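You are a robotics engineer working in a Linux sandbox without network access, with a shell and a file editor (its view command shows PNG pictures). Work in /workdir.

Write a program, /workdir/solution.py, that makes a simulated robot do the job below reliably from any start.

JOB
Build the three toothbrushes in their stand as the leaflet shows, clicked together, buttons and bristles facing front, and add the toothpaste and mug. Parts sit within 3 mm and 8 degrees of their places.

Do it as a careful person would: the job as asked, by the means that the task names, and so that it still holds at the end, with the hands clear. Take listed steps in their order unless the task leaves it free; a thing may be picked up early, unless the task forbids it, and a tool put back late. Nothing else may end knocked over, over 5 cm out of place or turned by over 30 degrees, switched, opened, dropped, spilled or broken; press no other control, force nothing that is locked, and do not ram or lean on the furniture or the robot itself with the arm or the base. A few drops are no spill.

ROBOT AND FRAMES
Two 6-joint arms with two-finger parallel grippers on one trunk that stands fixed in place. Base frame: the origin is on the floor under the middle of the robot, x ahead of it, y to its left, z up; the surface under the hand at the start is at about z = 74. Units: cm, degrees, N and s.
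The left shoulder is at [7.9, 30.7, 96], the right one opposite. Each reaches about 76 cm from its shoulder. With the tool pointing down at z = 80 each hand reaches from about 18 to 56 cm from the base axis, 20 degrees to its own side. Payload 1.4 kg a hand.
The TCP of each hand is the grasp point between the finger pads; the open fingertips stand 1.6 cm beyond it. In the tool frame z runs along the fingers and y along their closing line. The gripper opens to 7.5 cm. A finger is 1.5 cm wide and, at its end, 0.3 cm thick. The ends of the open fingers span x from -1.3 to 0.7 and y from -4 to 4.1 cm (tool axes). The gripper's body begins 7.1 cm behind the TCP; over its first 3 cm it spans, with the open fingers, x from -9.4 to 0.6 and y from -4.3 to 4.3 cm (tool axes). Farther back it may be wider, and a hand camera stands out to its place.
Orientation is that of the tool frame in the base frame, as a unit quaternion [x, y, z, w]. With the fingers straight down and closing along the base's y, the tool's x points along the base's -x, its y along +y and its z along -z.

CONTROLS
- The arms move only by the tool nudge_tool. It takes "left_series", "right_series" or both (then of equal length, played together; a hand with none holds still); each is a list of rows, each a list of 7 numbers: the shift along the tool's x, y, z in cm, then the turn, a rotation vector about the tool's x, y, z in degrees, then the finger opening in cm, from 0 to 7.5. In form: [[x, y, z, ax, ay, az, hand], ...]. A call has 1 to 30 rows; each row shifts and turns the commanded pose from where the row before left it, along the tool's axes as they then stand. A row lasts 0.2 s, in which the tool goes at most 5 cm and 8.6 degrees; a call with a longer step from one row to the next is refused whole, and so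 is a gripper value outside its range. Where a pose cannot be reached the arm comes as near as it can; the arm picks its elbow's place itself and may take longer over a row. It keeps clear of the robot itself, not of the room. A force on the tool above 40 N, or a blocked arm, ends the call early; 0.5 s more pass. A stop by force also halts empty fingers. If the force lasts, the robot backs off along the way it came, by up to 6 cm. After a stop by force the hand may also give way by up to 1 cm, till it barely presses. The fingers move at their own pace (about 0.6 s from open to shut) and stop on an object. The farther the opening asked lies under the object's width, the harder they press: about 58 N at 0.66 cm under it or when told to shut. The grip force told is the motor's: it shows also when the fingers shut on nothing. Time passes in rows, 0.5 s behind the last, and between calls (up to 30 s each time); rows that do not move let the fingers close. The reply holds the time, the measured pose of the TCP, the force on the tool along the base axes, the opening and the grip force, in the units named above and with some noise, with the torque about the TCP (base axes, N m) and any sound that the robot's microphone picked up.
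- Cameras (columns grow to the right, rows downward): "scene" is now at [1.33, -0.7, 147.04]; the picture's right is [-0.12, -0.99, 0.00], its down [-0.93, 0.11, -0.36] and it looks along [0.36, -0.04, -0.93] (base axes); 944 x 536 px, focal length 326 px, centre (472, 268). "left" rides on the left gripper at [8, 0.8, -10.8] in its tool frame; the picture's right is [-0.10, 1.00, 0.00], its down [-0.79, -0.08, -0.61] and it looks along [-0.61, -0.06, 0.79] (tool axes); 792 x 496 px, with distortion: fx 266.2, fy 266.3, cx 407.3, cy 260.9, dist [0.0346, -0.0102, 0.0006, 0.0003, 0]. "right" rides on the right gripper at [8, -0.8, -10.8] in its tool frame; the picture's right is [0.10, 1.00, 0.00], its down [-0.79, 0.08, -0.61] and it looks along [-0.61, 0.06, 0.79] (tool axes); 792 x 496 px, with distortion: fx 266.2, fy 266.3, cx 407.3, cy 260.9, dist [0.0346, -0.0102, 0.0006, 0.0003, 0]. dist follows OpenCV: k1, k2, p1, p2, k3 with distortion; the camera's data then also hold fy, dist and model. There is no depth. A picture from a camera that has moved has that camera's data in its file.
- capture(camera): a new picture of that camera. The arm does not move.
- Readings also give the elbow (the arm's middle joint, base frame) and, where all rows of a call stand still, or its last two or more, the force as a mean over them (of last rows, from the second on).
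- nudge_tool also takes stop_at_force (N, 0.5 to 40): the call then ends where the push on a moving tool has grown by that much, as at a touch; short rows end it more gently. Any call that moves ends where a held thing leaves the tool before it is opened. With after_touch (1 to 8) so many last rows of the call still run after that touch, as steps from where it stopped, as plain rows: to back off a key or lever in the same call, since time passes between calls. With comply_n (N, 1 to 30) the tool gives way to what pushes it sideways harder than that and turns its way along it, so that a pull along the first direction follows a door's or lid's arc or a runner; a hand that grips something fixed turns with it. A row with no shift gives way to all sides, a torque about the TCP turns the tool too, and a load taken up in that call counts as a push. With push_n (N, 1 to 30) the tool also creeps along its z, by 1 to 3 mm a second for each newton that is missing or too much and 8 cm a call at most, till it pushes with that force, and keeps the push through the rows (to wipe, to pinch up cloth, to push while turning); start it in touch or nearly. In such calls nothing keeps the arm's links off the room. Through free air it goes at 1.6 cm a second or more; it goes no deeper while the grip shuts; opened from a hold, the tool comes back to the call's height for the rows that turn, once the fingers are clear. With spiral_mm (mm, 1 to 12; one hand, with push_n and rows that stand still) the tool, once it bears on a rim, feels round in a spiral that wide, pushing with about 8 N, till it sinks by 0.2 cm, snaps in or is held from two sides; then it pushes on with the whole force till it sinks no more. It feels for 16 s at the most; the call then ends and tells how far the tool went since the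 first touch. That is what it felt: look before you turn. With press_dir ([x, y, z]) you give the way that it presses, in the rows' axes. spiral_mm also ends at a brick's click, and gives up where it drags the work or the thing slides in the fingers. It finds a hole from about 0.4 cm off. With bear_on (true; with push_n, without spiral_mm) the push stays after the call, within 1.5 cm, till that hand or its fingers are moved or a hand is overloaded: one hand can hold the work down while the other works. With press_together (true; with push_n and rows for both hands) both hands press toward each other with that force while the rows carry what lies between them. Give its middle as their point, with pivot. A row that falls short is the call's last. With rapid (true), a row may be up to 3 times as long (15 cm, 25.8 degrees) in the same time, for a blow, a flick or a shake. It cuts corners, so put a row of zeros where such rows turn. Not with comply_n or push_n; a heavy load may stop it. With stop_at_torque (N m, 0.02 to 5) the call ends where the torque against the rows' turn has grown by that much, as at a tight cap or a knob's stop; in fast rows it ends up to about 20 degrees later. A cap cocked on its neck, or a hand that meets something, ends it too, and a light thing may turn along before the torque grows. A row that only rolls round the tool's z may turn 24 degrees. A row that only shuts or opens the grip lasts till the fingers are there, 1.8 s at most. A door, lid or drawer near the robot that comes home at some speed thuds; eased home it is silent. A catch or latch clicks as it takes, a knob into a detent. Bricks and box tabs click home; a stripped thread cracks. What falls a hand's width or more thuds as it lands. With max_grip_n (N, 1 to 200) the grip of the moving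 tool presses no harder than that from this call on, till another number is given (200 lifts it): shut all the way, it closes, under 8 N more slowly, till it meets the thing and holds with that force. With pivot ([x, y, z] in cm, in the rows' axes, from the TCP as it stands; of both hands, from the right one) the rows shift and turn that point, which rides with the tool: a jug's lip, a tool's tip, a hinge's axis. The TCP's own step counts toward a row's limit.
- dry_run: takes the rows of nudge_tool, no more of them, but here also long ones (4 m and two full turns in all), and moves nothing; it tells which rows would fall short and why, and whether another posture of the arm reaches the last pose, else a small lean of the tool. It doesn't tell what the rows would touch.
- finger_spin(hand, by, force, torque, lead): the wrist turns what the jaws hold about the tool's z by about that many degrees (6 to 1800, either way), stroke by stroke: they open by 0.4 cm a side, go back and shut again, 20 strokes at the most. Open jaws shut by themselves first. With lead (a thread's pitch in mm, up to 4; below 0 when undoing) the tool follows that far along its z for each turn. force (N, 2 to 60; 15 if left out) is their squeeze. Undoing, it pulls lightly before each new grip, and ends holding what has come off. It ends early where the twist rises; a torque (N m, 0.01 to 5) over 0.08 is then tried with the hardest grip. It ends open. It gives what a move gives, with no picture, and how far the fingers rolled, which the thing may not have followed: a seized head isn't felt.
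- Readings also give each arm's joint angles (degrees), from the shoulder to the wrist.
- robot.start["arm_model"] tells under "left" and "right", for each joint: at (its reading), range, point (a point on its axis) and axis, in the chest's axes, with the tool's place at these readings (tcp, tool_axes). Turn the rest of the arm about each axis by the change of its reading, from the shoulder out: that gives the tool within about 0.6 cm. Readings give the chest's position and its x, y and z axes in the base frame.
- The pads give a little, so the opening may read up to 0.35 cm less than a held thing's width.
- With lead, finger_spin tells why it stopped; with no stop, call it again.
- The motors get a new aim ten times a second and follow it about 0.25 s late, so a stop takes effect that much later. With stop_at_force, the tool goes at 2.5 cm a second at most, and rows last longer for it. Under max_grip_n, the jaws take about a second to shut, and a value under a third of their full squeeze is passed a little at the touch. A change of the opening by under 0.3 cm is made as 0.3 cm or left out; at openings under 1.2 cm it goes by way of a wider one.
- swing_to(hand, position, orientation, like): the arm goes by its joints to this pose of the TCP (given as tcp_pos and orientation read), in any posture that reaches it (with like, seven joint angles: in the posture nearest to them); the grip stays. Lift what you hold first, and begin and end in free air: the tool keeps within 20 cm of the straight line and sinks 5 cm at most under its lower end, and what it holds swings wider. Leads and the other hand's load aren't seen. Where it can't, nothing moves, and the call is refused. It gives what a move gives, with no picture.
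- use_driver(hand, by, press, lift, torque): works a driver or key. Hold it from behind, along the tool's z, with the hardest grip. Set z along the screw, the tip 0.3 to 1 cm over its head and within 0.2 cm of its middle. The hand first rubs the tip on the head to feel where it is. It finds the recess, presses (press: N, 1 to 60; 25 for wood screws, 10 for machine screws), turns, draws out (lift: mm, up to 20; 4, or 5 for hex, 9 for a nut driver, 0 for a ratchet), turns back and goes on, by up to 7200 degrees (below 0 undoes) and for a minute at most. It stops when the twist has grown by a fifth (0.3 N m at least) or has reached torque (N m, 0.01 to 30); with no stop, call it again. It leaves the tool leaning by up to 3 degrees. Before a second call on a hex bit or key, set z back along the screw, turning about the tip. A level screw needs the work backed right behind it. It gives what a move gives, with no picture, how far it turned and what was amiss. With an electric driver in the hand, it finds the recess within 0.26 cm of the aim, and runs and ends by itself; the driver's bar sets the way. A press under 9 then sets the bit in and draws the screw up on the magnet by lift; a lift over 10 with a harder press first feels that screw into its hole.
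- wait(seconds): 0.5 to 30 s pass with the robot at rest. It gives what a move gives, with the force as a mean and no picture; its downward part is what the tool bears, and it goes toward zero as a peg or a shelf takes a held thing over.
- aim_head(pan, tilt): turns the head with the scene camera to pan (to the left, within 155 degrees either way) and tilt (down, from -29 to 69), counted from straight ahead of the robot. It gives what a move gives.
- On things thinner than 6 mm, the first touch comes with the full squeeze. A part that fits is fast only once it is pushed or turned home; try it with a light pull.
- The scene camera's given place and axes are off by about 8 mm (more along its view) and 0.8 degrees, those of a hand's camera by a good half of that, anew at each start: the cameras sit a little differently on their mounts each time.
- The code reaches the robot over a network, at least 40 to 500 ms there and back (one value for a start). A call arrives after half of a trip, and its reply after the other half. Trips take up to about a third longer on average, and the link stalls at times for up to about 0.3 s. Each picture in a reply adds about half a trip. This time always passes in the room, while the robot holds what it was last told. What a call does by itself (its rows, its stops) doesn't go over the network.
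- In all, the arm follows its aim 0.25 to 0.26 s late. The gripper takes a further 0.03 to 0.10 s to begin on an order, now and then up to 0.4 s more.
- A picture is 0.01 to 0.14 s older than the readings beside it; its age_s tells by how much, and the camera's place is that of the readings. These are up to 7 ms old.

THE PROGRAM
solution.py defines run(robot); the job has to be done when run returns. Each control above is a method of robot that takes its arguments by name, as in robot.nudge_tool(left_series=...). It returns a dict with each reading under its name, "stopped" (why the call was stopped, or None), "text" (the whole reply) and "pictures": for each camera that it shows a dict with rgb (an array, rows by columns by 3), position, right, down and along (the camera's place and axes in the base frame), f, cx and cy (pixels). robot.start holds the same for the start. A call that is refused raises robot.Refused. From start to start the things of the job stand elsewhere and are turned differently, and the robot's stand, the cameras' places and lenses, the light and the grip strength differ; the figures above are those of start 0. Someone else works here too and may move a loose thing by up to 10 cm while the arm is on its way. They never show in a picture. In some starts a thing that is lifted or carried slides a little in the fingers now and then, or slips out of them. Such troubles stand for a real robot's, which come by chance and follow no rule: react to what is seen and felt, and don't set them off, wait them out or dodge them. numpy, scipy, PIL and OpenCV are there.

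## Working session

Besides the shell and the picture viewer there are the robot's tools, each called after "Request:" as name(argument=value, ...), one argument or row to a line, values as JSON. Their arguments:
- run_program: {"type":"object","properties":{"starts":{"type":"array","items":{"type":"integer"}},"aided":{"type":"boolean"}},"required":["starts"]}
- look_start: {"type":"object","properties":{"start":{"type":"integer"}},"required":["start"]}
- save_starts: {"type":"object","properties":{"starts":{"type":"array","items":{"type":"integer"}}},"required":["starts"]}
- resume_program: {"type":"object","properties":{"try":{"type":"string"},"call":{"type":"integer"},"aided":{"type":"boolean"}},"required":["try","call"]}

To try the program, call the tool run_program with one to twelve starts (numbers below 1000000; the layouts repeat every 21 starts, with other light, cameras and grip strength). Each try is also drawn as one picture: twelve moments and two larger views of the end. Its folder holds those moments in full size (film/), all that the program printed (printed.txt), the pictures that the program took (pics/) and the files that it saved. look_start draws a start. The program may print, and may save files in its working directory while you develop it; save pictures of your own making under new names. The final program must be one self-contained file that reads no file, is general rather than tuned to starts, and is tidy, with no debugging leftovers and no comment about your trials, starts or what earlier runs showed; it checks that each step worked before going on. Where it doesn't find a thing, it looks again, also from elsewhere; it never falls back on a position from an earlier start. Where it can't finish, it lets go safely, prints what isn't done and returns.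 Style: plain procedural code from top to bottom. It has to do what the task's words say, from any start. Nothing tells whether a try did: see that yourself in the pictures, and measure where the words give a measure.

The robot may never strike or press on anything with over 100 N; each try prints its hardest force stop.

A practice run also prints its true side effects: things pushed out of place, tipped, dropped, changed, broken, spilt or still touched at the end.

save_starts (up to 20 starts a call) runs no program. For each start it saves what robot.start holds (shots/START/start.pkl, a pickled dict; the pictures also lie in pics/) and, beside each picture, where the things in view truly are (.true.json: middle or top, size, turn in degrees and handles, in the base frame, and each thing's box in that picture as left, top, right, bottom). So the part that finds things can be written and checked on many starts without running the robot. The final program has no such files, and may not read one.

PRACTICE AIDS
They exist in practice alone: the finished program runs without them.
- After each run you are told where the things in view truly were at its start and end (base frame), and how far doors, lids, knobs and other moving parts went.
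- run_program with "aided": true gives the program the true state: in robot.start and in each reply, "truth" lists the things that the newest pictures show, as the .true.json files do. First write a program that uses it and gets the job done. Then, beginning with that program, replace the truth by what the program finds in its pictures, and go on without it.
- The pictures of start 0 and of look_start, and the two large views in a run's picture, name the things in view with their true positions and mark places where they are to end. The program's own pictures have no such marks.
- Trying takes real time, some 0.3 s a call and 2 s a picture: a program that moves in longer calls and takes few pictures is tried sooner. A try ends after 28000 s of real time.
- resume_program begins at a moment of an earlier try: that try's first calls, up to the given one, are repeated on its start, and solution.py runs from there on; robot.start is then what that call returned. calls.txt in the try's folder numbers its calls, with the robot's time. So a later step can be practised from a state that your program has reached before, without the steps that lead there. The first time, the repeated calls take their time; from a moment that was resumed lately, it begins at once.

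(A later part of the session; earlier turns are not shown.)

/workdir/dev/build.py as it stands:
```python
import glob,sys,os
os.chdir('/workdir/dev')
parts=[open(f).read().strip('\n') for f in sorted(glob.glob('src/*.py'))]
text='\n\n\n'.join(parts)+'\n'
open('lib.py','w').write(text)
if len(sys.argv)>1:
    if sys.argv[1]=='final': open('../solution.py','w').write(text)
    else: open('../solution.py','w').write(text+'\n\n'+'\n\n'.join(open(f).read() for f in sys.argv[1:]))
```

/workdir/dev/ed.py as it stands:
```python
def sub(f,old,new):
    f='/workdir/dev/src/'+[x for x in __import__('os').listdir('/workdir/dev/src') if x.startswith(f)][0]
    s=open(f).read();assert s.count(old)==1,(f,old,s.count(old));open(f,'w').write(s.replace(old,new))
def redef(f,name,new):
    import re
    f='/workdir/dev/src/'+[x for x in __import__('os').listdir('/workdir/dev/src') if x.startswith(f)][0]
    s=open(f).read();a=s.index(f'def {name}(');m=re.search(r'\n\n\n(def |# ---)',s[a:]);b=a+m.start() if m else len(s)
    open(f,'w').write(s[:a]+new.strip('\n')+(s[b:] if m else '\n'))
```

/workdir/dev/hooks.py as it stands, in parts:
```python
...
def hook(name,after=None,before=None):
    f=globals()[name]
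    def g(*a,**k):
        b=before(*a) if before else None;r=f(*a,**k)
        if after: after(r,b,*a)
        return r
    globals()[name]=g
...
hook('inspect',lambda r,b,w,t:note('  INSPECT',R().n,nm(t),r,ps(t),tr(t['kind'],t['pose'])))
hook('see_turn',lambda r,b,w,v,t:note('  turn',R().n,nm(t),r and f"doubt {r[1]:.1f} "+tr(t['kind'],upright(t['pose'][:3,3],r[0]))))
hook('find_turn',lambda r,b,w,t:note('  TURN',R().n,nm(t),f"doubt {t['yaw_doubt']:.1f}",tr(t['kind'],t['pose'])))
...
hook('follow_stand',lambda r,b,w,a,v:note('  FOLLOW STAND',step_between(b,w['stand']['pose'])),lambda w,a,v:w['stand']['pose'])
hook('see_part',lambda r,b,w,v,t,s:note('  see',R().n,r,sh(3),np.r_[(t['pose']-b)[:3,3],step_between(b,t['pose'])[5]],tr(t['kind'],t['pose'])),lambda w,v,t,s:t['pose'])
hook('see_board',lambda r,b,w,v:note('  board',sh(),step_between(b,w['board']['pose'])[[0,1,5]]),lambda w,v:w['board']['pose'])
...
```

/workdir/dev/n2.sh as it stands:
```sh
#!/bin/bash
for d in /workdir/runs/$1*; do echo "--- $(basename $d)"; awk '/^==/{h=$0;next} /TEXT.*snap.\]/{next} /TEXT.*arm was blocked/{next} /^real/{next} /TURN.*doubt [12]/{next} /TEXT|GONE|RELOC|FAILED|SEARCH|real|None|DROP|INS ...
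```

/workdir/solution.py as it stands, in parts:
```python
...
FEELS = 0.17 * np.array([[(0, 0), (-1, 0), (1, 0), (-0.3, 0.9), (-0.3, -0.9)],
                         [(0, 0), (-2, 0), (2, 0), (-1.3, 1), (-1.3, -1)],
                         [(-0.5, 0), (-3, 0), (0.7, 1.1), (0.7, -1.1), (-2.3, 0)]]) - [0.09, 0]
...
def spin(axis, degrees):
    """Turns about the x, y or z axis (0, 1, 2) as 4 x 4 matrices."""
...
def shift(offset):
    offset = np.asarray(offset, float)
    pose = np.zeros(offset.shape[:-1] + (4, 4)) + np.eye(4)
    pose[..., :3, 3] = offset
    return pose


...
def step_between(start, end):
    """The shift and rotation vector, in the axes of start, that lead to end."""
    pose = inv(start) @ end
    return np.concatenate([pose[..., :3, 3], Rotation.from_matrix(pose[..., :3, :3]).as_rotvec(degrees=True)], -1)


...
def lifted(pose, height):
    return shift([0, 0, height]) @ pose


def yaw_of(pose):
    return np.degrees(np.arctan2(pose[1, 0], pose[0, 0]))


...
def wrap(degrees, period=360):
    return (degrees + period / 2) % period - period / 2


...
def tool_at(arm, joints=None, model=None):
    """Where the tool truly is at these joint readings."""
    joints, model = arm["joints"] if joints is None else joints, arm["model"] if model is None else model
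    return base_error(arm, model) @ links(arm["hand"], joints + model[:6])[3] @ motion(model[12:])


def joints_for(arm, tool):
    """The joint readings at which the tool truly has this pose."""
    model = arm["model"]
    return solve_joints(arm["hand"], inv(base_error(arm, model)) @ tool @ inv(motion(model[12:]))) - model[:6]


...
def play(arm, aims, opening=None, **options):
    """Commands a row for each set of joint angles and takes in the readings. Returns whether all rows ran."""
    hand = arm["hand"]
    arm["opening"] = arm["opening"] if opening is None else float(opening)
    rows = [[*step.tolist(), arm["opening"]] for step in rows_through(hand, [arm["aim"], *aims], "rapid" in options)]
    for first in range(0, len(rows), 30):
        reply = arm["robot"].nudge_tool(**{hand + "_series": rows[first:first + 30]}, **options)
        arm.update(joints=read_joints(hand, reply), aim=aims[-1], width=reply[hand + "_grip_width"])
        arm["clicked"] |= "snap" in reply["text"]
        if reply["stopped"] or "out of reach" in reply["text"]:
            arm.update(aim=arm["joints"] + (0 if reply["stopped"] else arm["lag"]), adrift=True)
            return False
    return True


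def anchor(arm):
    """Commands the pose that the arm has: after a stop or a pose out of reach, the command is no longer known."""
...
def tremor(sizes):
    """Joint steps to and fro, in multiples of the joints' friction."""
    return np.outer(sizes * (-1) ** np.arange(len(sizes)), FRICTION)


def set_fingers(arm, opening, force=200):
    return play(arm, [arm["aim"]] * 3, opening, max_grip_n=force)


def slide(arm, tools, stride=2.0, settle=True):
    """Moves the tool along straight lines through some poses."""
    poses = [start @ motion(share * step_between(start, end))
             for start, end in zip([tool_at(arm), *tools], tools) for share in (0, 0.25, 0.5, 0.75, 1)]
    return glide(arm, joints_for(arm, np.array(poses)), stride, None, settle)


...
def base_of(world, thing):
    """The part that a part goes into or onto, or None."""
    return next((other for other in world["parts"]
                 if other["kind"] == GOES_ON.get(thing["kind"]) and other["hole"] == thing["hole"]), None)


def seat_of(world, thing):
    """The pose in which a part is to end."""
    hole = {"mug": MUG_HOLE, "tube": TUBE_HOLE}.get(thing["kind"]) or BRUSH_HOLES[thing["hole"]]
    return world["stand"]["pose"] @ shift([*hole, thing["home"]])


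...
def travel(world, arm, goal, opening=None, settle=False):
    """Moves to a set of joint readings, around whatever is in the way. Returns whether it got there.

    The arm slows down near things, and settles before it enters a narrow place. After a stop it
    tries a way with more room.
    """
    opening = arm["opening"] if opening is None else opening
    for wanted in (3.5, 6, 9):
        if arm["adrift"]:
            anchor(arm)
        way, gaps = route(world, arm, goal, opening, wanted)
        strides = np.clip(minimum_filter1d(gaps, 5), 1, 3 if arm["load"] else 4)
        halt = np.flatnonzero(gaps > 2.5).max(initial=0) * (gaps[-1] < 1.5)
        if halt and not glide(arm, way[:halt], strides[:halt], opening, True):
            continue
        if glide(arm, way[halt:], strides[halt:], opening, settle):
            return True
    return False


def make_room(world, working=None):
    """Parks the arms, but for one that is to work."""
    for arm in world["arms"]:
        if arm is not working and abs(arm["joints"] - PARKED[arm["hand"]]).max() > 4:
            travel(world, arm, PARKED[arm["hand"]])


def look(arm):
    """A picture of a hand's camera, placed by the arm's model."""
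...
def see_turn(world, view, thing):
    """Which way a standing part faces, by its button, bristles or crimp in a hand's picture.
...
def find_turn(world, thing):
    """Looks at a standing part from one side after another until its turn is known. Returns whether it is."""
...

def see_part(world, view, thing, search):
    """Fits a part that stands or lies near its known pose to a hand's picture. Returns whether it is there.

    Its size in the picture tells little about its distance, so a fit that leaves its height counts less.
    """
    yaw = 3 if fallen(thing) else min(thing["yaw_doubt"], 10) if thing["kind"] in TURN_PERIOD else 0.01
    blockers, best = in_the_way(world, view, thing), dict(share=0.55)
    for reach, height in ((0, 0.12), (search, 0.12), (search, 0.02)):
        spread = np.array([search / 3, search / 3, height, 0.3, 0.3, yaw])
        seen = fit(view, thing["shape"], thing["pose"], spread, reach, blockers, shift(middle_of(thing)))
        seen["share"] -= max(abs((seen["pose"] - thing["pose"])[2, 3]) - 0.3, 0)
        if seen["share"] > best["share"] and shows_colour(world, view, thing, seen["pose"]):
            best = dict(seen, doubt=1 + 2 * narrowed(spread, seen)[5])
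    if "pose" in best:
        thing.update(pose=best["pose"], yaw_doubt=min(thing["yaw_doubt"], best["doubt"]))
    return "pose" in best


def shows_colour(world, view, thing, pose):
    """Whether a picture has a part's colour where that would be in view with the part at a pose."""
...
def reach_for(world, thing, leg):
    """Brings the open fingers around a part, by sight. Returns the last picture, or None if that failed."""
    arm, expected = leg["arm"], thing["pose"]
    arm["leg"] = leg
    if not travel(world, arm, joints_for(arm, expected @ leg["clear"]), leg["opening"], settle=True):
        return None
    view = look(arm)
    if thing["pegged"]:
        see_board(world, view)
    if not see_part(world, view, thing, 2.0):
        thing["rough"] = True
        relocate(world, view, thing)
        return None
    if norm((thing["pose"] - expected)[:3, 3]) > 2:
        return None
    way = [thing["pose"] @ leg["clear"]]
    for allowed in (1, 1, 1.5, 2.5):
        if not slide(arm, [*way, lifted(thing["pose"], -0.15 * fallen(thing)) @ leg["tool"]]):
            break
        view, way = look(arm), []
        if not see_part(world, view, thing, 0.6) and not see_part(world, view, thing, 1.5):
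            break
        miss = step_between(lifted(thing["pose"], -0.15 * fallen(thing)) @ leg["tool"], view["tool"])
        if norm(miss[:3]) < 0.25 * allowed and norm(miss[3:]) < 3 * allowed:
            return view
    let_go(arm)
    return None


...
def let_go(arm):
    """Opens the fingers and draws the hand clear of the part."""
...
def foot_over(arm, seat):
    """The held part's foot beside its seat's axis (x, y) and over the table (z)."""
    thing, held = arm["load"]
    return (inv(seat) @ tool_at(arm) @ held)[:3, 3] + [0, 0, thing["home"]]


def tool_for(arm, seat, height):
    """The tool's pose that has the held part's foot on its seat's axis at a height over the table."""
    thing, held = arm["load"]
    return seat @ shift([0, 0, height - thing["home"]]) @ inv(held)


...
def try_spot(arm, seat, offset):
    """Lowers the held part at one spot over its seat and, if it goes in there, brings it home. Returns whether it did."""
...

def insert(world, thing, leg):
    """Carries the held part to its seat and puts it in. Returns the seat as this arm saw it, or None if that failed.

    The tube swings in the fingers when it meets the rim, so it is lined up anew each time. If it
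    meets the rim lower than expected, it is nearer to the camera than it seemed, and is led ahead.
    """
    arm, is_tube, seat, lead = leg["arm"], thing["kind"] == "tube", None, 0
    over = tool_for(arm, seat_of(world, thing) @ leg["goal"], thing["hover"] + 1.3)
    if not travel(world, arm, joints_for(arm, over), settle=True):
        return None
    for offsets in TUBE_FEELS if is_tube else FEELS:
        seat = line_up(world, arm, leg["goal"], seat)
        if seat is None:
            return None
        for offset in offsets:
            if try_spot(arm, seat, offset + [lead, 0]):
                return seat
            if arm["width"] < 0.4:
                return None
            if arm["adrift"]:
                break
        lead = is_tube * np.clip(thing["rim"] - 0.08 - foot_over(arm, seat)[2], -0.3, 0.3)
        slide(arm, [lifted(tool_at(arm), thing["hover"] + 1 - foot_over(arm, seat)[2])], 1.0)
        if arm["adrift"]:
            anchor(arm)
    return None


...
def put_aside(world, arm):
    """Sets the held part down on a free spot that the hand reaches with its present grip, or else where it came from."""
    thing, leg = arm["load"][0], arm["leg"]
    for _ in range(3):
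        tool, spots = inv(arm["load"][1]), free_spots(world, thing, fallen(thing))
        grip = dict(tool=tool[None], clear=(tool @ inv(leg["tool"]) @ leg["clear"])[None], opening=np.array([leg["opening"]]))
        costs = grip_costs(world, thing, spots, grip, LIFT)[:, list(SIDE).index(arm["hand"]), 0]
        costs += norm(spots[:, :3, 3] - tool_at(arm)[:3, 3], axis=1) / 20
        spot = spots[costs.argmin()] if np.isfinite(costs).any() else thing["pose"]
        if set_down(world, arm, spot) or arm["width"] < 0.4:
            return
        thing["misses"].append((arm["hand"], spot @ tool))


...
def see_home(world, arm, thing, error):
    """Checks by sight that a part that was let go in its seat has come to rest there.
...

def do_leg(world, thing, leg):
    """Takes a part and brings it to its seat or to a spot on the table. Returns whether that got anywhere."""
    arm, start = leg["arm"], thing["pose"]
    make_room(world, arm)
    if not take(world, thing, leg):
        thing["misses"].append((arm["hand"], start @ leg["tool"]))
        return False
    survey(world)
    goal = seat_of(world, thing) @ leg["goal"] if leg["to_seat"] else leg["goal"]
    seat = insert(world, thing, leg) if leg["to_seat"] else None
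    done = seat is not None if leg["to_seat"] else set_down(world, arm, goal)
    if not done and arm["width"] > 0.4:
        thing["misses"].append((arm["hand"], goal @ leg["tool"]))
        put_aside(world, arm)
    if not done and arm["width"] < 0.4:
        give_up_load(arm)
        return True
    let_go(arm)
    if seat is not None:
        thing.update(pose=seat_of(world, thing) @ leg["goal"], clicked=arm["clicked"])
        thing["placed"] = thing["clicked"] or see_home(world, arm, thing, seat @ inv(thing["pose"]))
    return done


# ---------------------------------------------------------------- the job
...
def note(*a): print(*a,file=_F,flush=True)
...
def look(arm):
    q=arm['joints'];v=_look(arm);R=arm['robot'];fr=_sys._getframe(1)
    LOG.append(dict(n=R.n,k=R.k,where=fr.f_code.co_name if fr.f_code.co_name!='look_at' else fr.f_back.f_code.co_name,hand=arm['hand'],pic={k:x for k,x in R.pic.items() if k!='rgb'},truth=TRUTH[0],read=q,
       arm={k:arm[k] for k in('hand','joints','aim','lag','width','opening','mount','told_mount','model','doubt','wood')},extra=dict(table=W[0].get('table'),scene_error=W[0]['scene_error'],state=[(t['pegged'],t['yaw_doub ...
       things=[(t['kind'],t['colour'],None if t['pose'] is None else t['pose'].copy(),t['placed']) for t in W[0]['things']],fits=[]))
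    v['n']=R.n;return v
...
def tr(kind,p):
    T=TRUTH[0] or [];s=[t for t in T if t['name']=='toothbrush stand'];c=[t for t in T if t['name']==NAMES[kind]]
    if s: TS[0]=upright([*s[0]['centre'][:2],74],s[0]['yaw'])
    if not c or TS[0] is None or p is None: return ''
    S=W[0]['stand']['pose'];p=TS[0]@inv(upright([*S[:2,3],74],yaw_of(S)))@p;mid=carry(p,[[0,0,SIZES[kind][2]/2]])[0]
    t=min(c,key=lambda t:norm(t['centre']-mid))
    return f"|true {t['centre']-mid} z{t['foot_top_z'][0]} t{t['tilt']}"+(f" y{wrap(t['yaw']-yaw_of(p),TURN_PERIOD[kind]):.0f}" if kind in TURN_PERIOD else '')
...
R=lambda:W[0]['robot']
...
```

```bash
cd /workdir/dev; cat src/30_vision.py
```

```text
# ---------------------------------------------------------------- pictures

def camera_pose(picture):
    pose = shift(picture["position"])
    left, _, right = np.linalg.svd(np.array([picture["right"], picture["down"], picture["along"]]).T)
    pose[:3, :3] = left @ right
    return pose


def make_view(picture, pose):
    return dict(rgb=picture["rgb"].astype(np.float32), pose=pose,
                focal=np.array([picture["f"], picture.get("fy", picture["f"])]),
                centre=np.array([picture["cx"], picture["cy"]]) - 0.5, lens=picture.get("dist", np.zeros(5)))


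def project(view, points):
    local = (points - view["pose"][:3, 3]) @ view["pose"][:3, :3]
    flat = local[..., :2] / np.maximum(local[..., 2:], 1e-3)
    square = np.minimum((flat ** 2).sum(-1, keepdims=True), 3.6)
    k1, k2, p1, p2, _ = view["lens"]
    skew = 2 * flat[..., :1] * flat[..., 1:] * [p1, p2] + (square + 2 * flat ** 2) * [p2, p1]
    return view["centre"] + view["focal"] * (flat * (1 + k1 * square + k2 * square ** 2) + skew)


def point_at(view, pixel, height):
    """Where the ray through a pixel meets a level plane."""
    flat = np.zeros(2)
    for _ in range(8):
        flat += (pixel - project(view, carry(view["pose"], [[*flat, 1]]))[0]) / view["focal"]
    ray = view["pose"][:3, :3] @ [*flat, 1]
    return view["pose"][:3, 3] + ray * (height - view["pose"][2, 3]) / min(ray[2], -1e-6)


def in_picture(view, pixels, border=5):
    return ((pixels > border) & (pixels < np.array(view["rgb"].shape[1::-1]) - border)).all(-1)


def sample(image, pixels):
    return cv2.remap(image, pixels.astype(np.float32), None, cv2.INTER_LINEAR, borderMode=cv2.BORDER_REPLICATE)


def table_grid(xs, ys, pitch, height=TABLE):
    x, y = np.meshgrid(np.arange(*xs, pitch), np.arange(*ys, pitch))
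    return np.stack([x, y, np.full(x.shape, height)], -1)


def wood_colour(view):
    """The colour of the table, which tells how this camera and this light tint things."""
    pixels = project(view, table_grid((26, 86), (-55, 55), 1.0))
    colours = sample(view["rgb"], pixels)[in_picture(view, pixels)] + 4
    red, blue = np.log(colours[:, [0, 2]] / colours[:, [1]]).T
    return np.median(colours[(red > 0.2) & (red < 0.55) & (blue < -0.2) & (blue > -0.7)], axis=0)


def ramp(value, low, high):
    return np.clip((value - low) / (high - low), 0, 1)


def likeness(rgb, colour, wood):
    """From 0 to 1, how well picture values fit a named colour."""
    level = np.log((rgb + 4) / wood)
    red = level[..., 0] - level[..., 1] + WOOD_TINT[0]
    blue = level[..., 2] - level[..., 1] + WOOD_TINT[1]
    strength, light = np.hypot(red, blue), level[..., 1]
    if colour in HUES:
        hue, stray, least = HUES[colour]
        off = abs(wrap(np.degrees(np.arctan2(blue, red)) - hue))
        least = least * (1 - 0.55 * ramp(rgb.max(-1), 215, 255))
        return ramp(off, stray * 1.3, stray * 0.7) * ramp(strength, least * 0.8, least * 1.25) * ramp(light, -1.6, -1.1)
    plain = ramp(strength, 0.36, 0.2)
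    if colour == "white":
        return plain * ramp(light, -0.3, 0.7)
    if colour == "grey":
        return ramp(np.hypot(red + 0.06, blue - 0.06), 0.22, 0.1) * ramp(light, -0.8, -0.4) * ramp(light, 0.9, 0.6)
    if colour == "steel":
        return plain * ramp(light, 0.8, 0.3)
    if colour == "black":
        return ramp(strength, 0.4, 0.22) * ramp(light, 0.5, -0.1)
    if colour == "wood":
        return ramp(np.hypot(red - WOOD_TINT[0], (blue - WOOD_TINT[1]) / 2), 0.17, 0.11)
    return ramp(light, 1.15, -0.35) * 1.5


# ---------------------------------------------------------------- fitting shapes to pictures

def hidden(eye, points, blockers):
    """Which points lie behind or in one of the blockers, a list of (pose, shape)."""
    covered = np.zeros(len(points), bool)
    for pose, shape in blockers:
        start = carry(inv(pose), [eye])[0]
        rays = carry(inv(pose), points) - start
        lengths = norm(rays, axis=1)
        rays = rays / lengths[:, None]
        for piece in shape:
            near = np.flatnonzero(~covered & (norm(np.cross(rays, piece["middle"] - start), axis=1) < piece["size"]))
            if len(near):
                rate = rays[near] @ piece["planes"][:, :3].T + 1e-12
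                depth = -(piece["planes"] @ [*start, 1]) / rate
                enter, leave = np.where(rate < 0, depth, 0).max(1), np.where(rate > 0, depth, np.inf).min(1)
                covered[near] = (enter < leave - 1e-4) & (enter < lengths[near] - 0.06)
    return covered


def outline(view, shape, pose, blockers=(), spacing=2.5):
    """Points on the visible outlines of a shape, in its own frame, with their outward directions.

    Their weights let the short ends of a part count beside its long sides.
    """
    eye = carry(inv(pose), [view["pose"][:3, 3]])[0]
    points, outward, colours = [], [], []
    for piece in shape:
        facing = piece["sides"] @ [*eye, 1] > 0
        edges = piece["edges"][facing[:, 0] != facing[:, 1]]
        if not piece["traced"] or not len(edges):
            continue
        ends = unit(edges - eye)
        marks = np.r_[0, np.cumsum(norm(ends[:, 1] - ends[:, 0], axis=1))]
        count = int(np.clip(marks[-1] * view["focal"][0] / spacing, 8, 140))
        number_of, share = np.divmod(np.interp((np.arange(count) + 0.5) * marks[-1] / count, marks,
                                               np.arange(len(marks))), 1)
        start, end = edges[number_of.astype(int)].transpose(1, 0, 2)
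        across = unit(np.cross(start - eye, end - eye))
        points.append(start + share[:, None] * (end - start))
        outward.append(across * np.sign(across @ (eye - piece["middle"]))[:, None])
        colours += [piece["colour"]] * count
    points, outward = np.concatenate(points), np.concatenate(outward)
    placed = carry(pose, points)
    pixels = project(view, placed)
    normals = unit(project(view, carry(pose, points + 0.01 * outward)) - pixels)
    seen = in_picture(view, pixels) & ~hidden(view["pose"][:3, 3], placed, [(pose, shape)])
    margin = 2 * outward * norm(points - eye, axis=1, keepdims=True) / view["focal"][0]
    for side in (1, -1):
        seen[seen] = ~hidden(view["pose"][:3, 3], carry(pose, (points + side * margin)[seen]), blockers)
    colours, beyond = np.array(colours), eye + 3 * (points + margin - eye)
    for colour in set(colours):
        chosen = seen & (colours == colour)
        alike = [piece for piece in shape if piece["colour"] == colour]
        seen[chosen] = ~hidden(eye, beyond[chosen], [(np.eye(4), alike)])
    weights = (np.maximum(normals[seen] @ normals[seen].T, 0) ** 6).sum(1) ** -0.6
    return dict(points=points[seen], pixels=pixels[seen], normals=normals[seen], colours=colours[seen],
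                weights=weights / weights.sum())


def sweep(view, line, reach, stride=1, gap=1.5):
    """The shift in pixels that best lays an outline on the picture, and how well it then fits."""
    steps = np.arange(-reach, reach + 1, stride)
    corner = np.floor(line["pixels"].min(0) - reach - gap - 2).astype(int)
    width, height = np.ceil(line["pixels"].max(0) + reach + gap + 3).astype(int) - corner
    patch = sample(view["rgb"], np.stack(np.meshgrid(np.arange(width), np.arange(height)), -1) + corner)
    charts = {colour: likeness(patch, colour, view["wood"]) for colour in set(line["colours"])}
    total = np.zeros((len(steps), len(steps)))
    for pixel, normal, colour, weight in zip(line["pixels"] - corner, line["normals"], line["colours"], line["weights"]):
        inner, outer = (charts[colour][y - reach:y + reach + 1:stride, x - reach:x + reach + 1:stride]
                        for x, y in np.round([pixel - gap * normal, pixel + gap * normal]).astype(int))
        total += weight * np.maximum(inner - outer, -0.15)
    row, column = np.unravel_index(total.argmax(), total.shape)
    return steps[[column, row]], total.max()


def find_edges(view, line, reach):
    """For each outline point, how far out along its normal its colour ends, and how clearly."""
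    steps = np.arange(-reach - 3, reach + 3.01, 0.5)
    grid = line["pixels"][:, None] + steps[:, None] * line["normals"][:, None]
    along = line["normals"][:, None, ::-1] * [0.7, -0.7]
    rgb = sum(sample(view["rgb"], grid + k * along) for k in (-1, 0, 1)) / 3
    member = np.zeros(rgb.shape[:2])
    for colour in set(line["colours"]):
        chosen = line["colours"] == colour
        member[chosen] = likeness(rgb[chosen], colour, view["wood"])
    level = np.log(rgb + 12)
    sharp = ramp(norm(level[:, 4:-8] - level[:, 8:-4], axis=-1), 0.05, 0.3)
    fall = sharp * (0.3 + 0.7 * np.maximum(member[:, 3:-9] - member[:, 9:-3], -0.1))
    best = (fall * np.exp(-0.5 * (steps[6:-6] / (reach + 1)) ** 2)).argmax(1)
    rows = np.arange(len(best))[:, None]
    window = ((rgb[rows, best[:, None] + np.arange(13)] + 4) / 255) ** 2.2
    contrast = window[:, :3].mean(1) - window[:, -3:].mean(1)
    slope = np.einsum("nsc,nc->ns", window[:, :-2] - window[:, 2:], contrast)
    slope = np.maximum(slope - 0.25 * slope.max(1, keepdims=True), 0) + 1e-12
    offsets = steps[6 + best] + slope @ np.arange(-2.5, 2.6, 0.5) / slope.sum(1)
    return offsets, fall[rows[:, 0], best]


def fit(view, shape, pose, spread, search=0.0, blockers=(), frame=None):
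    """Moves a shape until its outline lies on the picture's edges.

    spread gives how far it may shift and turn along the axes of frame (its own, if None);
    search is how far off (cm) it may be at first. Returns the pose, the share of the outline
    that was found, the number of points found and how firmly they fix the pose.
    """
    frame = pose if frame is None else frame
    rider, step, prior = inv(frame) @ pose, np.zeros(7), np.r_[spread, EDGE_BLUR] ** -2
    scale = view["focal"][0] / norm(carry(pose, [shape[0]["middle"]])[0] - view["pose"][:3, 3])
    wide = int(np.clip(search * scale, 0, 70))
    reaches = [reach for reach in (14, 9, 6) if reach < 0.2 * wide * shape[0]["size"] ** 0.4] + [4, 3, 2, 1.5]
    for reach in ([0] if wide > 2 else []) + reaches:
        line = outline(view, shape, frame @ motion(step[:6]) @ rider, blockers)
        if len(line["points"]) < 8:
            return dict(pose=pose, share=0.0, count=0)
        if reach:
            offsets, clear = find_edges(view, line, reach)
        else:
            offsets = line["normals"] @ sweep(view, line, wide, 1 + wide // 25, 1.5 + wide / 25)[0]
            clear = np.ones(len(offsets))
        edges = line["pixels"] + offsets[:, None] * line["normals"]
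        trust = ramp(clear, 0.1, 0.35) * line["weights"] * min(len(offsets), 25) / 0.3 ** 2
        for _ in range(4):
            misses, rows = slopes(lambda s: s[6] + ((project(view, carry(frame @ motion(s[:6]) @ rider, line["points"]))
                                                     - edges) * line["normals"]).sum(1), step)
            weights = trust / (1 + (misses / (reach / 3 if reach else 99)) ** 2)
            firm = rows.T @ (rows * weights[:, None])
            step = step - np.linalg.solve(firm + np.diag(prior), rows.T @ (weights * misses) + prior * step)
    found = (abs(misses) < 0.9) & (clear > 0.15)
    firm = firm[:6, :6] - np.outer(firm[6, :6], firm[6, :6]) / (firm[6, 6] + prior[6])
    return dict(pose=frame @ motion(step[:6]) @ rider, share=line["weights"] @ found, count=found.sum(), firm=firm,
                line=line, found=found, blur=step[6])


def narrowed(spread, seen):
    """What is left of a spread after a fit."""
    return np.sqrt(np.diag(inv(seen["firm"] + np.diag(spread ** -2))))
```

```bash
cd /workdir/runs/034_start104; ls; sed -n '303,313p' calls.txt | cut -c1-400
```

```text
calls.txt
film
film.png
log.pkl
notes.txt
pics
printed.txt
scenes.pkl
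solution.py
303 693.4 s nudge_tool
304 696.8 s nudge_tool
305 698.6 s nudge_tool
306 701.2 s nudge_tool
307 703.2 s nudge_tool
308 705.0 s nudge_tool
309 706.4 s nudge_tool
310 708.5 s nudge_tool
311 711.1 s nudge_tool
312 711.2 s capture
313 712.2 s swing_to
```

```bash
cd /workdir/dev; cat > y3.py <<'EOF'
def test(w,a):
    t=a['load'][0];seat=seat_of(w,t);held=a['load'][1]
    _pl=play
    def pl(arm,*x,**k):
        r=_pl(arm,*x,**k);note('   play',R().n,step_between(seat,tool_at(arm)@held),'aim',step_between(seat,tool_at(arm,arm['aim']-arm['lag'])@held),R().last[a['hand']+'_wrist_force']);return r
    globals()['play']=pl
    s=shift([0.01,0.07,0])@seat
    r=try_spot(a,s,FEELS[0][0]);note('res',r)
    look(a);note(tr('head',seat),tr('motor',seat_of(w,base_of(w,t))))
    q=joints_for(a,tool_for(a,s,t['home']))
    play(a,np.r_[np.linspace(a['aim'],a['aim']+q-a['joints'],4)[1:],a['aim']+q-a['joints']+tremor(np.linspace(3,0,7))])
    look(a);note(tr('head',seat),tr('motor',seat_of(w,base_of(w,t))))
    for d in (8,-8):
        slide(a,[tool_for(a,s@spin(2,d),t['home'])])
        look(a);note('twist',d,tr('head',seat),tr('motor',seat_of(w,base_of(w,t))))
EOF
python3 mkres.py 034_start104 301 y3.py; ls -la /workdir/solution.py
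```

```text
-rw-r--r-- 1 agent agent 125173 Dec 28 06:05 /workdir/solution.py
```

Request:
resume_program(
  try="034_start104",
  call=301,
  aided=true,
)

```text
start 104: the program ran to its end; ended at 714 s after 13 calls; force stops 0; side effects: tooth purple head is still touched; picture: runs/035_start104/film.png
truly, at the start (base frame, cm): toothbrush stand middle [49.9, -6.4, 75.4], turned -94.0 degrees; battery sleeve middle [66.0, 10.4, 76.4], turned 70.0 degrees; toothbrush battery middle [30.0, 0.4, 76.5], turned -66.0 degrees; battery sleeve middle [75.7, 28.2, 76.4], turned -4.0 degrees; toothbrush battery middle [40.1, -13.7, 76.5], turned -87.0 degrees; battery sleeve middle [46.5, 36.6, 76.4], turned 22.0 degrees; toothbrush battery middle [31.2, -21.5, 76.5], turned 33.0 degrees; toothpaste tube middle [62.9, 4.6, 80.3], turned 2.0 degrees; tooth mug middle [52.3, 19.1, 78.2], turned -167.0 degrees; motor unit middle [53.1, -38.3, 80.0], turned -113.0 degrees; brush head middle [44.0, -41.4, 78.5], turned -113.0 degrees; motor unit middle [50.6, -44.3, 80.0], turned -113.0 degrees; brush head middle [49.1, -29.5, 78.5], turned -113.0 degrees; motor unit middle [55.7, -32.3, 80.0], turned -113.0 degrees; brush head middle [46.5, -35.5, 78.5], turned -113.0 degrees; peg board middle [49.9, -36.9, 75.3], turned -113.0 degrees
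truly, at the end (base frame, cm): toothbrush stand middle [49.8, -6.4, 75.4], turned -93.0 degrees; battery sleeve middle [51.0, 7.0, 77.2], turned 132.0 degrees; toothbrush battery middle [51.0, 7.0, 77.7], turned -49.0 degrees; battery sleeve middle [50.7, 0.8, 77.3], turned -59.0 degrees; toothbrush battery middle [50.3, -5.6, 77.7], turned -98.0 degrees; battery sleeve middle [50.3, -5.6, 77.2], turned -18.0 degrees; toothpaste tube middle [37.6, -11.0, 80.3], turned -14.0 degrees; tooth mug middle [52.3, 19.1, 78.2], turned -167.0 degrees; motor unit middle [51.0, 7.0, 84.0], turned -96.0 degrees; brush head middle [50.8, 7.0, 91.1], turned -93.0 degrees; motor unit middle [51.2, 0.7, 84.1], turned -106.0 degrees; brush head middle [51.7, 0.6, 91.1], turned -110.0 degrees; motor unit middle [50.3, -5.6, 84.0], turned -95.0 degrees; cell block middle [36.0, 7.0, 74.9], turned -90.0 degrees; leaflet middle [83.1, 1.2, 87.3], turned -91.0 degrees; peg board middle [49.6, -37.0, 75.3], turned -112.0 degrees
```

```bash
cut -c1-220 /workdir/runs/035_start104/notes.txt
```

```text
   play 1 [-0.1  -0.19  2.62 -0.19 -0.2   0.13] aim [-0.07 -0.09  2.75  0.   -0.    0.  ] [-2.3, -3.0, -1.0]
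   play 2 [-0.12  0.07  1.57  0.21 -0.15 -0.17] aim [ 0.22 -0.55  0.78 -1.41 -0.91  0.14] [2.2, 0.3, 0.5]
  SINK 2 1.5 aim [-0.08  0.07 -0.3 ] from [-0.19  0.1   0.67] end [ 0.07  0.12 -0.38] 
   play 3 [-0.15  0.31  1.51  0.67  0.08 -0.39] aim [ 0.23 -0.56  0.39 -1.42 -0.92  0.15] [0.5, -0.5, 1.1]
  SINK 3 1.5 aim [-0.08  0.07 -0.68] from [ 0.07  0.12 -0.38] end [ 0.31  0.15 -0.44] 
   play 4 [-0.43  0.94  1.27  2.15  1.4  -0.64] aim [ 0.55 -0.95 -1.74 -2.88 -1.85  0.29] [-2.5, -2.8, 4.0]
   play 5 [-0.4   1.04  0.74  2.51  0.63 -0.99] aim [ 0.55 -0.95 -1.74 -2.88 -1.85  0.29] [1.7, 1.2, 4.4]
   # 6 TEXT ['heard: snap', 'stopped in row 7 (right hand): the arm was blocked; the commanded pose is now the measured one']
   play 6 [-0.15  1.52  0.25  2.96  0.75 -1.57] aim [-0.14  1.43  0.17  3.    0.79 -1.49] [-0.4, -0.9, 1.5]
  PRESS True calls 3 foot [-0.05  1.47 13.5 ]
res True
|true [ 1.62 -0.07  0.1 ] z87.3 t7 y-9 |true [ 0.92 -0.07  0.1 ] z78.7 t7 y-4
   play 8 [-0.23  1.01  0.18  1.42  0.53 -0.47] aim [-0.05 -0.04 -0.05  0.16 -0.01  0.12] [-2.5, -2.6, -0.4]
|true [1.42 0.03 0.1 ] z87.3 t8 y-8 |true [ 0.82 -0.07  0.1 ] z78.8 t5 y-4
   play 10 [-0.47  0.89  0.21  1.38  0.7   7.6 ] aim [-0.07  0.    0.   -0.   -0.    8.  ] [0.1, -1.1, 1.2]
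twist 8 |true [1.22 0.23 0.1 ] z87.3 t7 y0 |true [0.72 0.03 0.1 ] z78.8 t5 y4
   play 12 [-0.13  0.73  0.22  1.27  0.8  -8.66] aim [-0.07  0.    0.   -0.   -0.   -8.  ] [0.9, -1.3, 1.1]
twist -8 |true [ 1.12 -0.17  0.1 ] z87.3 t7 y-17 |true [ 0.62 -0.07  0.1 ] z78.8 t4 y-13
real 569 cpu 1
```

```bash
cd /workdir/dev; awk '/^== tube/{p=1} p' /workdir/runs/034_start100/notes.txt | grep -v "FINAL" | sed 's/\( [01]\.[0-9][0-9]\)\{10\} foot/ .. foot/' | cut -c1-170 | head -70
```

```text
== tube.b left head 11 pitch 20 cost 7.4  relay [26.  6.] tilt 0 call 345
  see 349 True 0.83 0.84 0.84 [ 0.43  0.17  0.   -0.62] |true [-0.6  -0.04 -0.  ] z74.0 t0 y0
  see 351 True 0.87 0.87 0.88 [-0.04  0.01  0.   -0.5 ] |true [-0.58 -0.06 -0.01] z74.0 t0 y1
  grip 352 1.29 15.6
   # 353 TEXT ['stopped in row 7 (left hand): the held thing left the tool; the commanded pose is now the measured one']
  LOAD GONE 354 0.0
  TAKE FAILED width 0.0
  END False placed False
  STALL tube.b 1
  SEARCH tube.b
  RELOCATE 359 tube.b True [63.16 41.96 80.3 ] tilt 0 to -62 |true [ 4.68  3.48 -5.  ] z72.5 t95 y35
  INSPECT 364 tube.b True [68.27 45.44 75.6 ] tilt 94 to 34 |true [-0.48  0.08 -0.3 ] z72.5 t95 y-1
== tube.b left head 34 pitch 26 cost 16.5 FALLEN rel 120 level 1.4 open 5.2 relay [36.37 35.91] tilt 90 call 365
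  see 367 True 0.96 0.96 0.97 [-0.14  0.09  0.03 -0.11] |true [-0.38  0.04 -0.29] z72.5 t95 y0
  see 369 False 0.88 0.88 0.87 [ 0.  0.  0. -0.] |true [-0.38  0.04 -0.29] z72.5 t95 y0
  see 369 False 0.89 0.89 0.88 [ 0.  0.  0. -0.] |true [-0.38  0.04 -0.29] z72.5 t95 y0
  TAKE FAILED width 5.25
  END False placed False
  STALL tube.b 2
== mug.y left head -21 pitch 20 cost 0.0   call 372
  see 374 True 0.79 0.81 0.83 [ 0.07 -0.02  0.01  0.  ] |true [-0.22  0.14 -0.06] z74.0 t0
  see 376 True 0.72 0.73 0.76 [-0.02  0.1   0.02  0.  ] |true [-0.21  0.04 -0.08] z74.0 t0
  grip 377 5.45 22.2
  load 379 w 5.45 0.97 foot [-0.03  0.    0.05] rot [ 0.03 -0.13 -0.  ] |true [-0.21 -0.01 -0.15] z76.0 t1
  route 380 3.5 top 18.9 gaps [1.08 0.98 0.98]
   # 381 TEXT ['stopped in row 6 (left hand): the held thing left the tool; the commanded pose is now the measured one']
  ROUTE 382 6 top 23.9 gaps [3.01 0.98 0.98]
  LOAD GONE 385 0.0
  END True placed False
  SEARCH mug.y
  RELOCATE 389 mug.y True [50.41 23.45 78.25] tilt 0 to 58 |true [-0.19  0.09 -0.05] z74.0 t0
  INSPECT 395 mug.y True [50.38 23.37 78.25] tilt 0 to 0 |true [-0.16  0.17 -0.05] z74.0 t0
== mug.y left head -23 pitch 20 cost 0.0   call 396
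  see 399 True 0.81 0.81 0.82 [ 0.02  0.14  0.01 -0.  ] |true [-0.23  0.05 -0.06] z74.0 t0
  see 401 True 0.78 0.78 0.79 [-0.04 -0.01  0.02  0.  ] |true [-0.2   0.08 -0.07] z74.0 t0
  grip 402 5.54 21.5
  load 404 w 5.54 0.96 foot [-0.04 -0.02  0.01] rot [-0.08 -0.16  0.  ] |true [-0.16  0.08 -0.09] z76.3 t1
  route 405 3.5 top 18.8 gaps [1.32 0.98 0.98]
  load 408 w 5.54 0.93 foot [-0.02  0.    0.03] rot [ 0.01 -0.1  -0.  ] |true [-0.1   0.12 -0.15] z78.5 t1
  seat 1.00 base [ 0.19 -0.05] foot [-0.03 -0.14  1.8 ]
  load 410 w 5.54 0.93 foot [-0.01  0.    0.02] rot [ 0.02 -0.1  -0.  ] |true [-0.07  0.02 -0.18] z77.4 t0
  seat 0.99 base [ 0.2  -0.02] foot [0.02 0.02 0.72]
  SINK 412 1.5 aim [ 0.08  0.1  -0.19] from [0.13 0.18 1.02] end [-0.09  0.1  -0.81] 
  SINK 413 1.5 aim [ 0.08  0.1  -1.11] from [-0.09  0.1  -0.81] end [-0.12  0.13 -1.69] 
  SINK 414 0.5 aim [ 0.01  0.11 -1.99] from [-0.12  0.13 -1.69] end [ 0.07  0.07 -1.8 ] 
  see 417 True 0.76 0.77 0.79 [ 0.03 -0.04  0.   -0.  ] |true [-0.01  0.05 -0.05] z74.8 t0
  home 417
  END True placed True
== tube.b left head 33 pitch 26 cost 19.5 FALLEN rel 120 level 1.4 open 5.2 relay [36.37 35.91] tilt 90 call 418
  see 421 True 0.97 0.97 0.97 [ 0.08  0.06 -0.01 -0.12] |true [-0.46 -0.02 -0.28] z72.5 t95 y0
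  see 423 False 0.88 0.88 0.86 [0. 0. 0. 0.] |true [-0.46 -0.02 -0.28] z72.5 t95 y0
  see 423 False 0.88 0.88 0.87 [0. 0. 0. 0.] |true [-0.46 -0.02 -0.28] z72.5 t95 y0
  TAKE FAILED width 5.35
  END False placed False
  STALL tube.b 3
== tube.b left head 33 pitch 26 cost 22.7 FALLEN rel 120 level 1.4 open 5.2 relay [36.37 35.91] tilt 90 call 426
  see 428 True 0.96 0.96 0.96 [-0.01 -0.05 -0.   -0.11] |true [-0.45  0.03 -0.27] z72.5 t95 y0
  see 430 False 0.89 0.89 0.89 [ 0.  0.  0. -0.] |true [-0.45  0.03 -0.27] z72.5 t95 y0
  see 430 False 0.91 0.91 0.90 [ 0.  0.  0. -0.] |true [-0.45  0.03 -0.27] z72.5 t95 y0
  TAKE FAILED width 5.35
  END False placed False
  STALL tube.b 4
real 1373 cpu 100
```

```bash
cd /workdir/dev; cat t50.py; python3 t50.py 034_start100 367 369
```

```text
from lg import *
# t50.py run call call ... : whole hand pictures, small
L=load(sys.argv[1]);ims=[]
for n in map(int,sys.argv[2:]):
    e=min(L,key=lambda e:abs(e['n']-n));im=np.ascontiguousarray(view_of(e)['rgb'][:,:,::-1].astype(np.uint8))
    im=cv2.resize(im[:330,130:680],None,fx=.9,fy=.9,interpolation=cv2.INTER_AREA);cv2.putText(im,f"{e['n']} {e['where']}",(3,13),0,.45,(255,255,0),1);ims.append(im)
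sheet(ims,3)
```

View /workdir/dev/a.png

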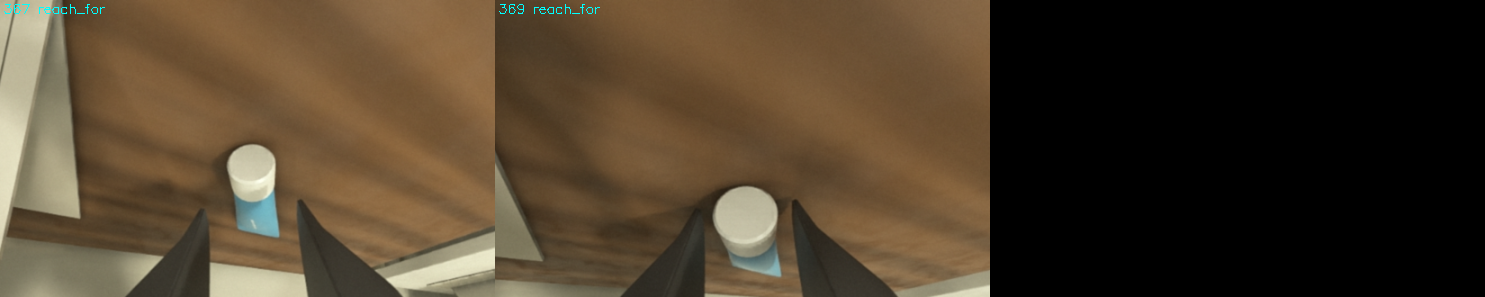

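```bash
cd /workdir/dev; cat > e.py <<'EOF'
from ed import *
sub('75','def see_part(world, view, thing, search):','def see_part(world, view, thing, search, by_colour=True):')
sub('75','''        if seen["share"] > best["share"] and shows_colour(world, view, thing, seen["pose"]):''',
'''        if seen["share"] > best["share"] and (not by_colour or shows_colour(world, view, thing, seen["pose"])):''')
sub('80','if not see_part(world, view, thing, 0.6) and not','if not see_part(world, view, thing, 0.6, by_colour=False) and not')
sub('40','''        arm["clicked"] |= "snap" in reply["text"]
''','''        arm["clicked"] |= "snap" in reply["text"]
        if "left the tool" in reply["text"]:
            arm["width"] = 0
''')
sub('70','''    for wanted in (3.5, 6, 9):
        if arm["adrift"]:''','''    for wanted in (3.5, 6, 9):
        if arm["load"] and arm["width"] < 0.4:
            break
        if arm["adrift"]:''')
sub('80','''def insert(world, thing, leg):''','''def back_out(arm, seat):
    """Lifts the held part straight up if it is low over its seat. Returns whether it is clear of the seat."""
    for _ in range(4):
        foot = foot_over(arm, seat)
        short = arm["load"][0]["hover"] + 1 - foot[2]
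        if short < 0.7 or norm(foot[:2]) > 4:
            return True
        slide(arm, [lifted(tool_at(arm), short)], 1.0)
        if arm["adrift"]:
            anchor(arm)
    return short < 1.5


def insert(world, thing, leg):''')
sub('80','''        slide(arm, [lifted(tool_at(arm), thing["hover"] + 1 - foot_over(arm, seat)[2])], 1.0)
        if arm["adrift"]:
            anchor(arm)
    return None
''','''        if not back_out(arm, seat):
            break
    return None
''')
sub('80','''    """Sets the held part down on a free spot that the hand reaches with its present grip, or else where it came from."""
    thing, leg = arm["load"][0], arm["leg"]
''','''    """Sets the held part down on a free spot that the hand reaches with its present grip, or else where it came from.

    A part that doesn't come off its seat is left there.
    """
    thing, leg = arm["load"][0], arm["leg"]
    if not back_out(arm, seat_of(world, thing)):
        thing.update(pose=tool_at(arm) @ arm["load"][1], rough=True)
        return
''')
sub('80','''def do_leg(world, thing, leg):''','''def face_front(world, head, leg):
    """Checks which way a finished brush faces. One that is askew is twisted by its head, as it turns freely in the stand."""
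    arm, seat = leg["arm"], head["pose"]
    reading = see_turn(world, look(arm), head)
    if reading is None or abs(wrap(reading[0] - yaw_of(seat))) < 4.5:
        return
    head["yaw_doubt"] = 180
    askew = wrap(yaw_of(head["pose"]) - yaw_of(seat)) if find_turn(world, head) else 0
    if abs(askew) > 5:
        make_room(world, arm)
        if reach_for(world, head, leg) is not None:
            set_fingers(arm, 0)
            slide(arm, [seat @ spin(2, 2 * np.sign(askew) - askew) @ inv(seat) @ tool_at(arm)])
            let_go(arm)
    head.update(pose=seat, rough=False, yaw_doubt=2)


def do_leg(world, thing, leg):''')
sub('80','''        thing["placed"] = thing["clicked"] or see_home(world, arm, thing, seat @ inv(thing["pose"]))
''','''        thing["placed"] = thing["clicked"] or see_home(world, arm, thing, seat @ inv(thing["pose"]))
    if thing["kind"] == "head" and thing["placed"]:
        face_front(world, thing, leg)
''')
EOF
python3 e.py
python3 - <<'EOF'
s=open('/workdir/dev/hooks.py').read()
s=s.replace("hook('see_part',lambda r,b,w,v,t,s:","hook('see_part',lambda r,b,w,v,t,s,*_:").replace("lambda w,v,t,s:t['pose'])","lambda w,v,t,s,*_:t['pose'])")
s=s.replace("""r and f"doubt {r[1]:.1f} "+tr""","""r and f"off {wrap(r[0]-yaw_of(w['stand']['pose'])):.1f} doubt {r[1]:.1f} "+tr""")
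s+="hook('back_out',lambda r,b,a,s:r or note('  STUCK ON SEAT'))\nhook('face_front',lambda r,b,w,t,l:R().n-b>1 and note('  TWIST CHECK calls',R().n-b),lambda *a:R().n)\n"
open('/workdir/dev/hooks.py','w').write(s)
EOF
sed -i 's/EARLY|broke/EARLY|broke|TWIST|STUCK/' n2.sh; python3 build.py log.py hooks.py; python3 -c "import ast;ast.parse(open('/workdir/solution.py').read())"
```

```text
(no output)
```

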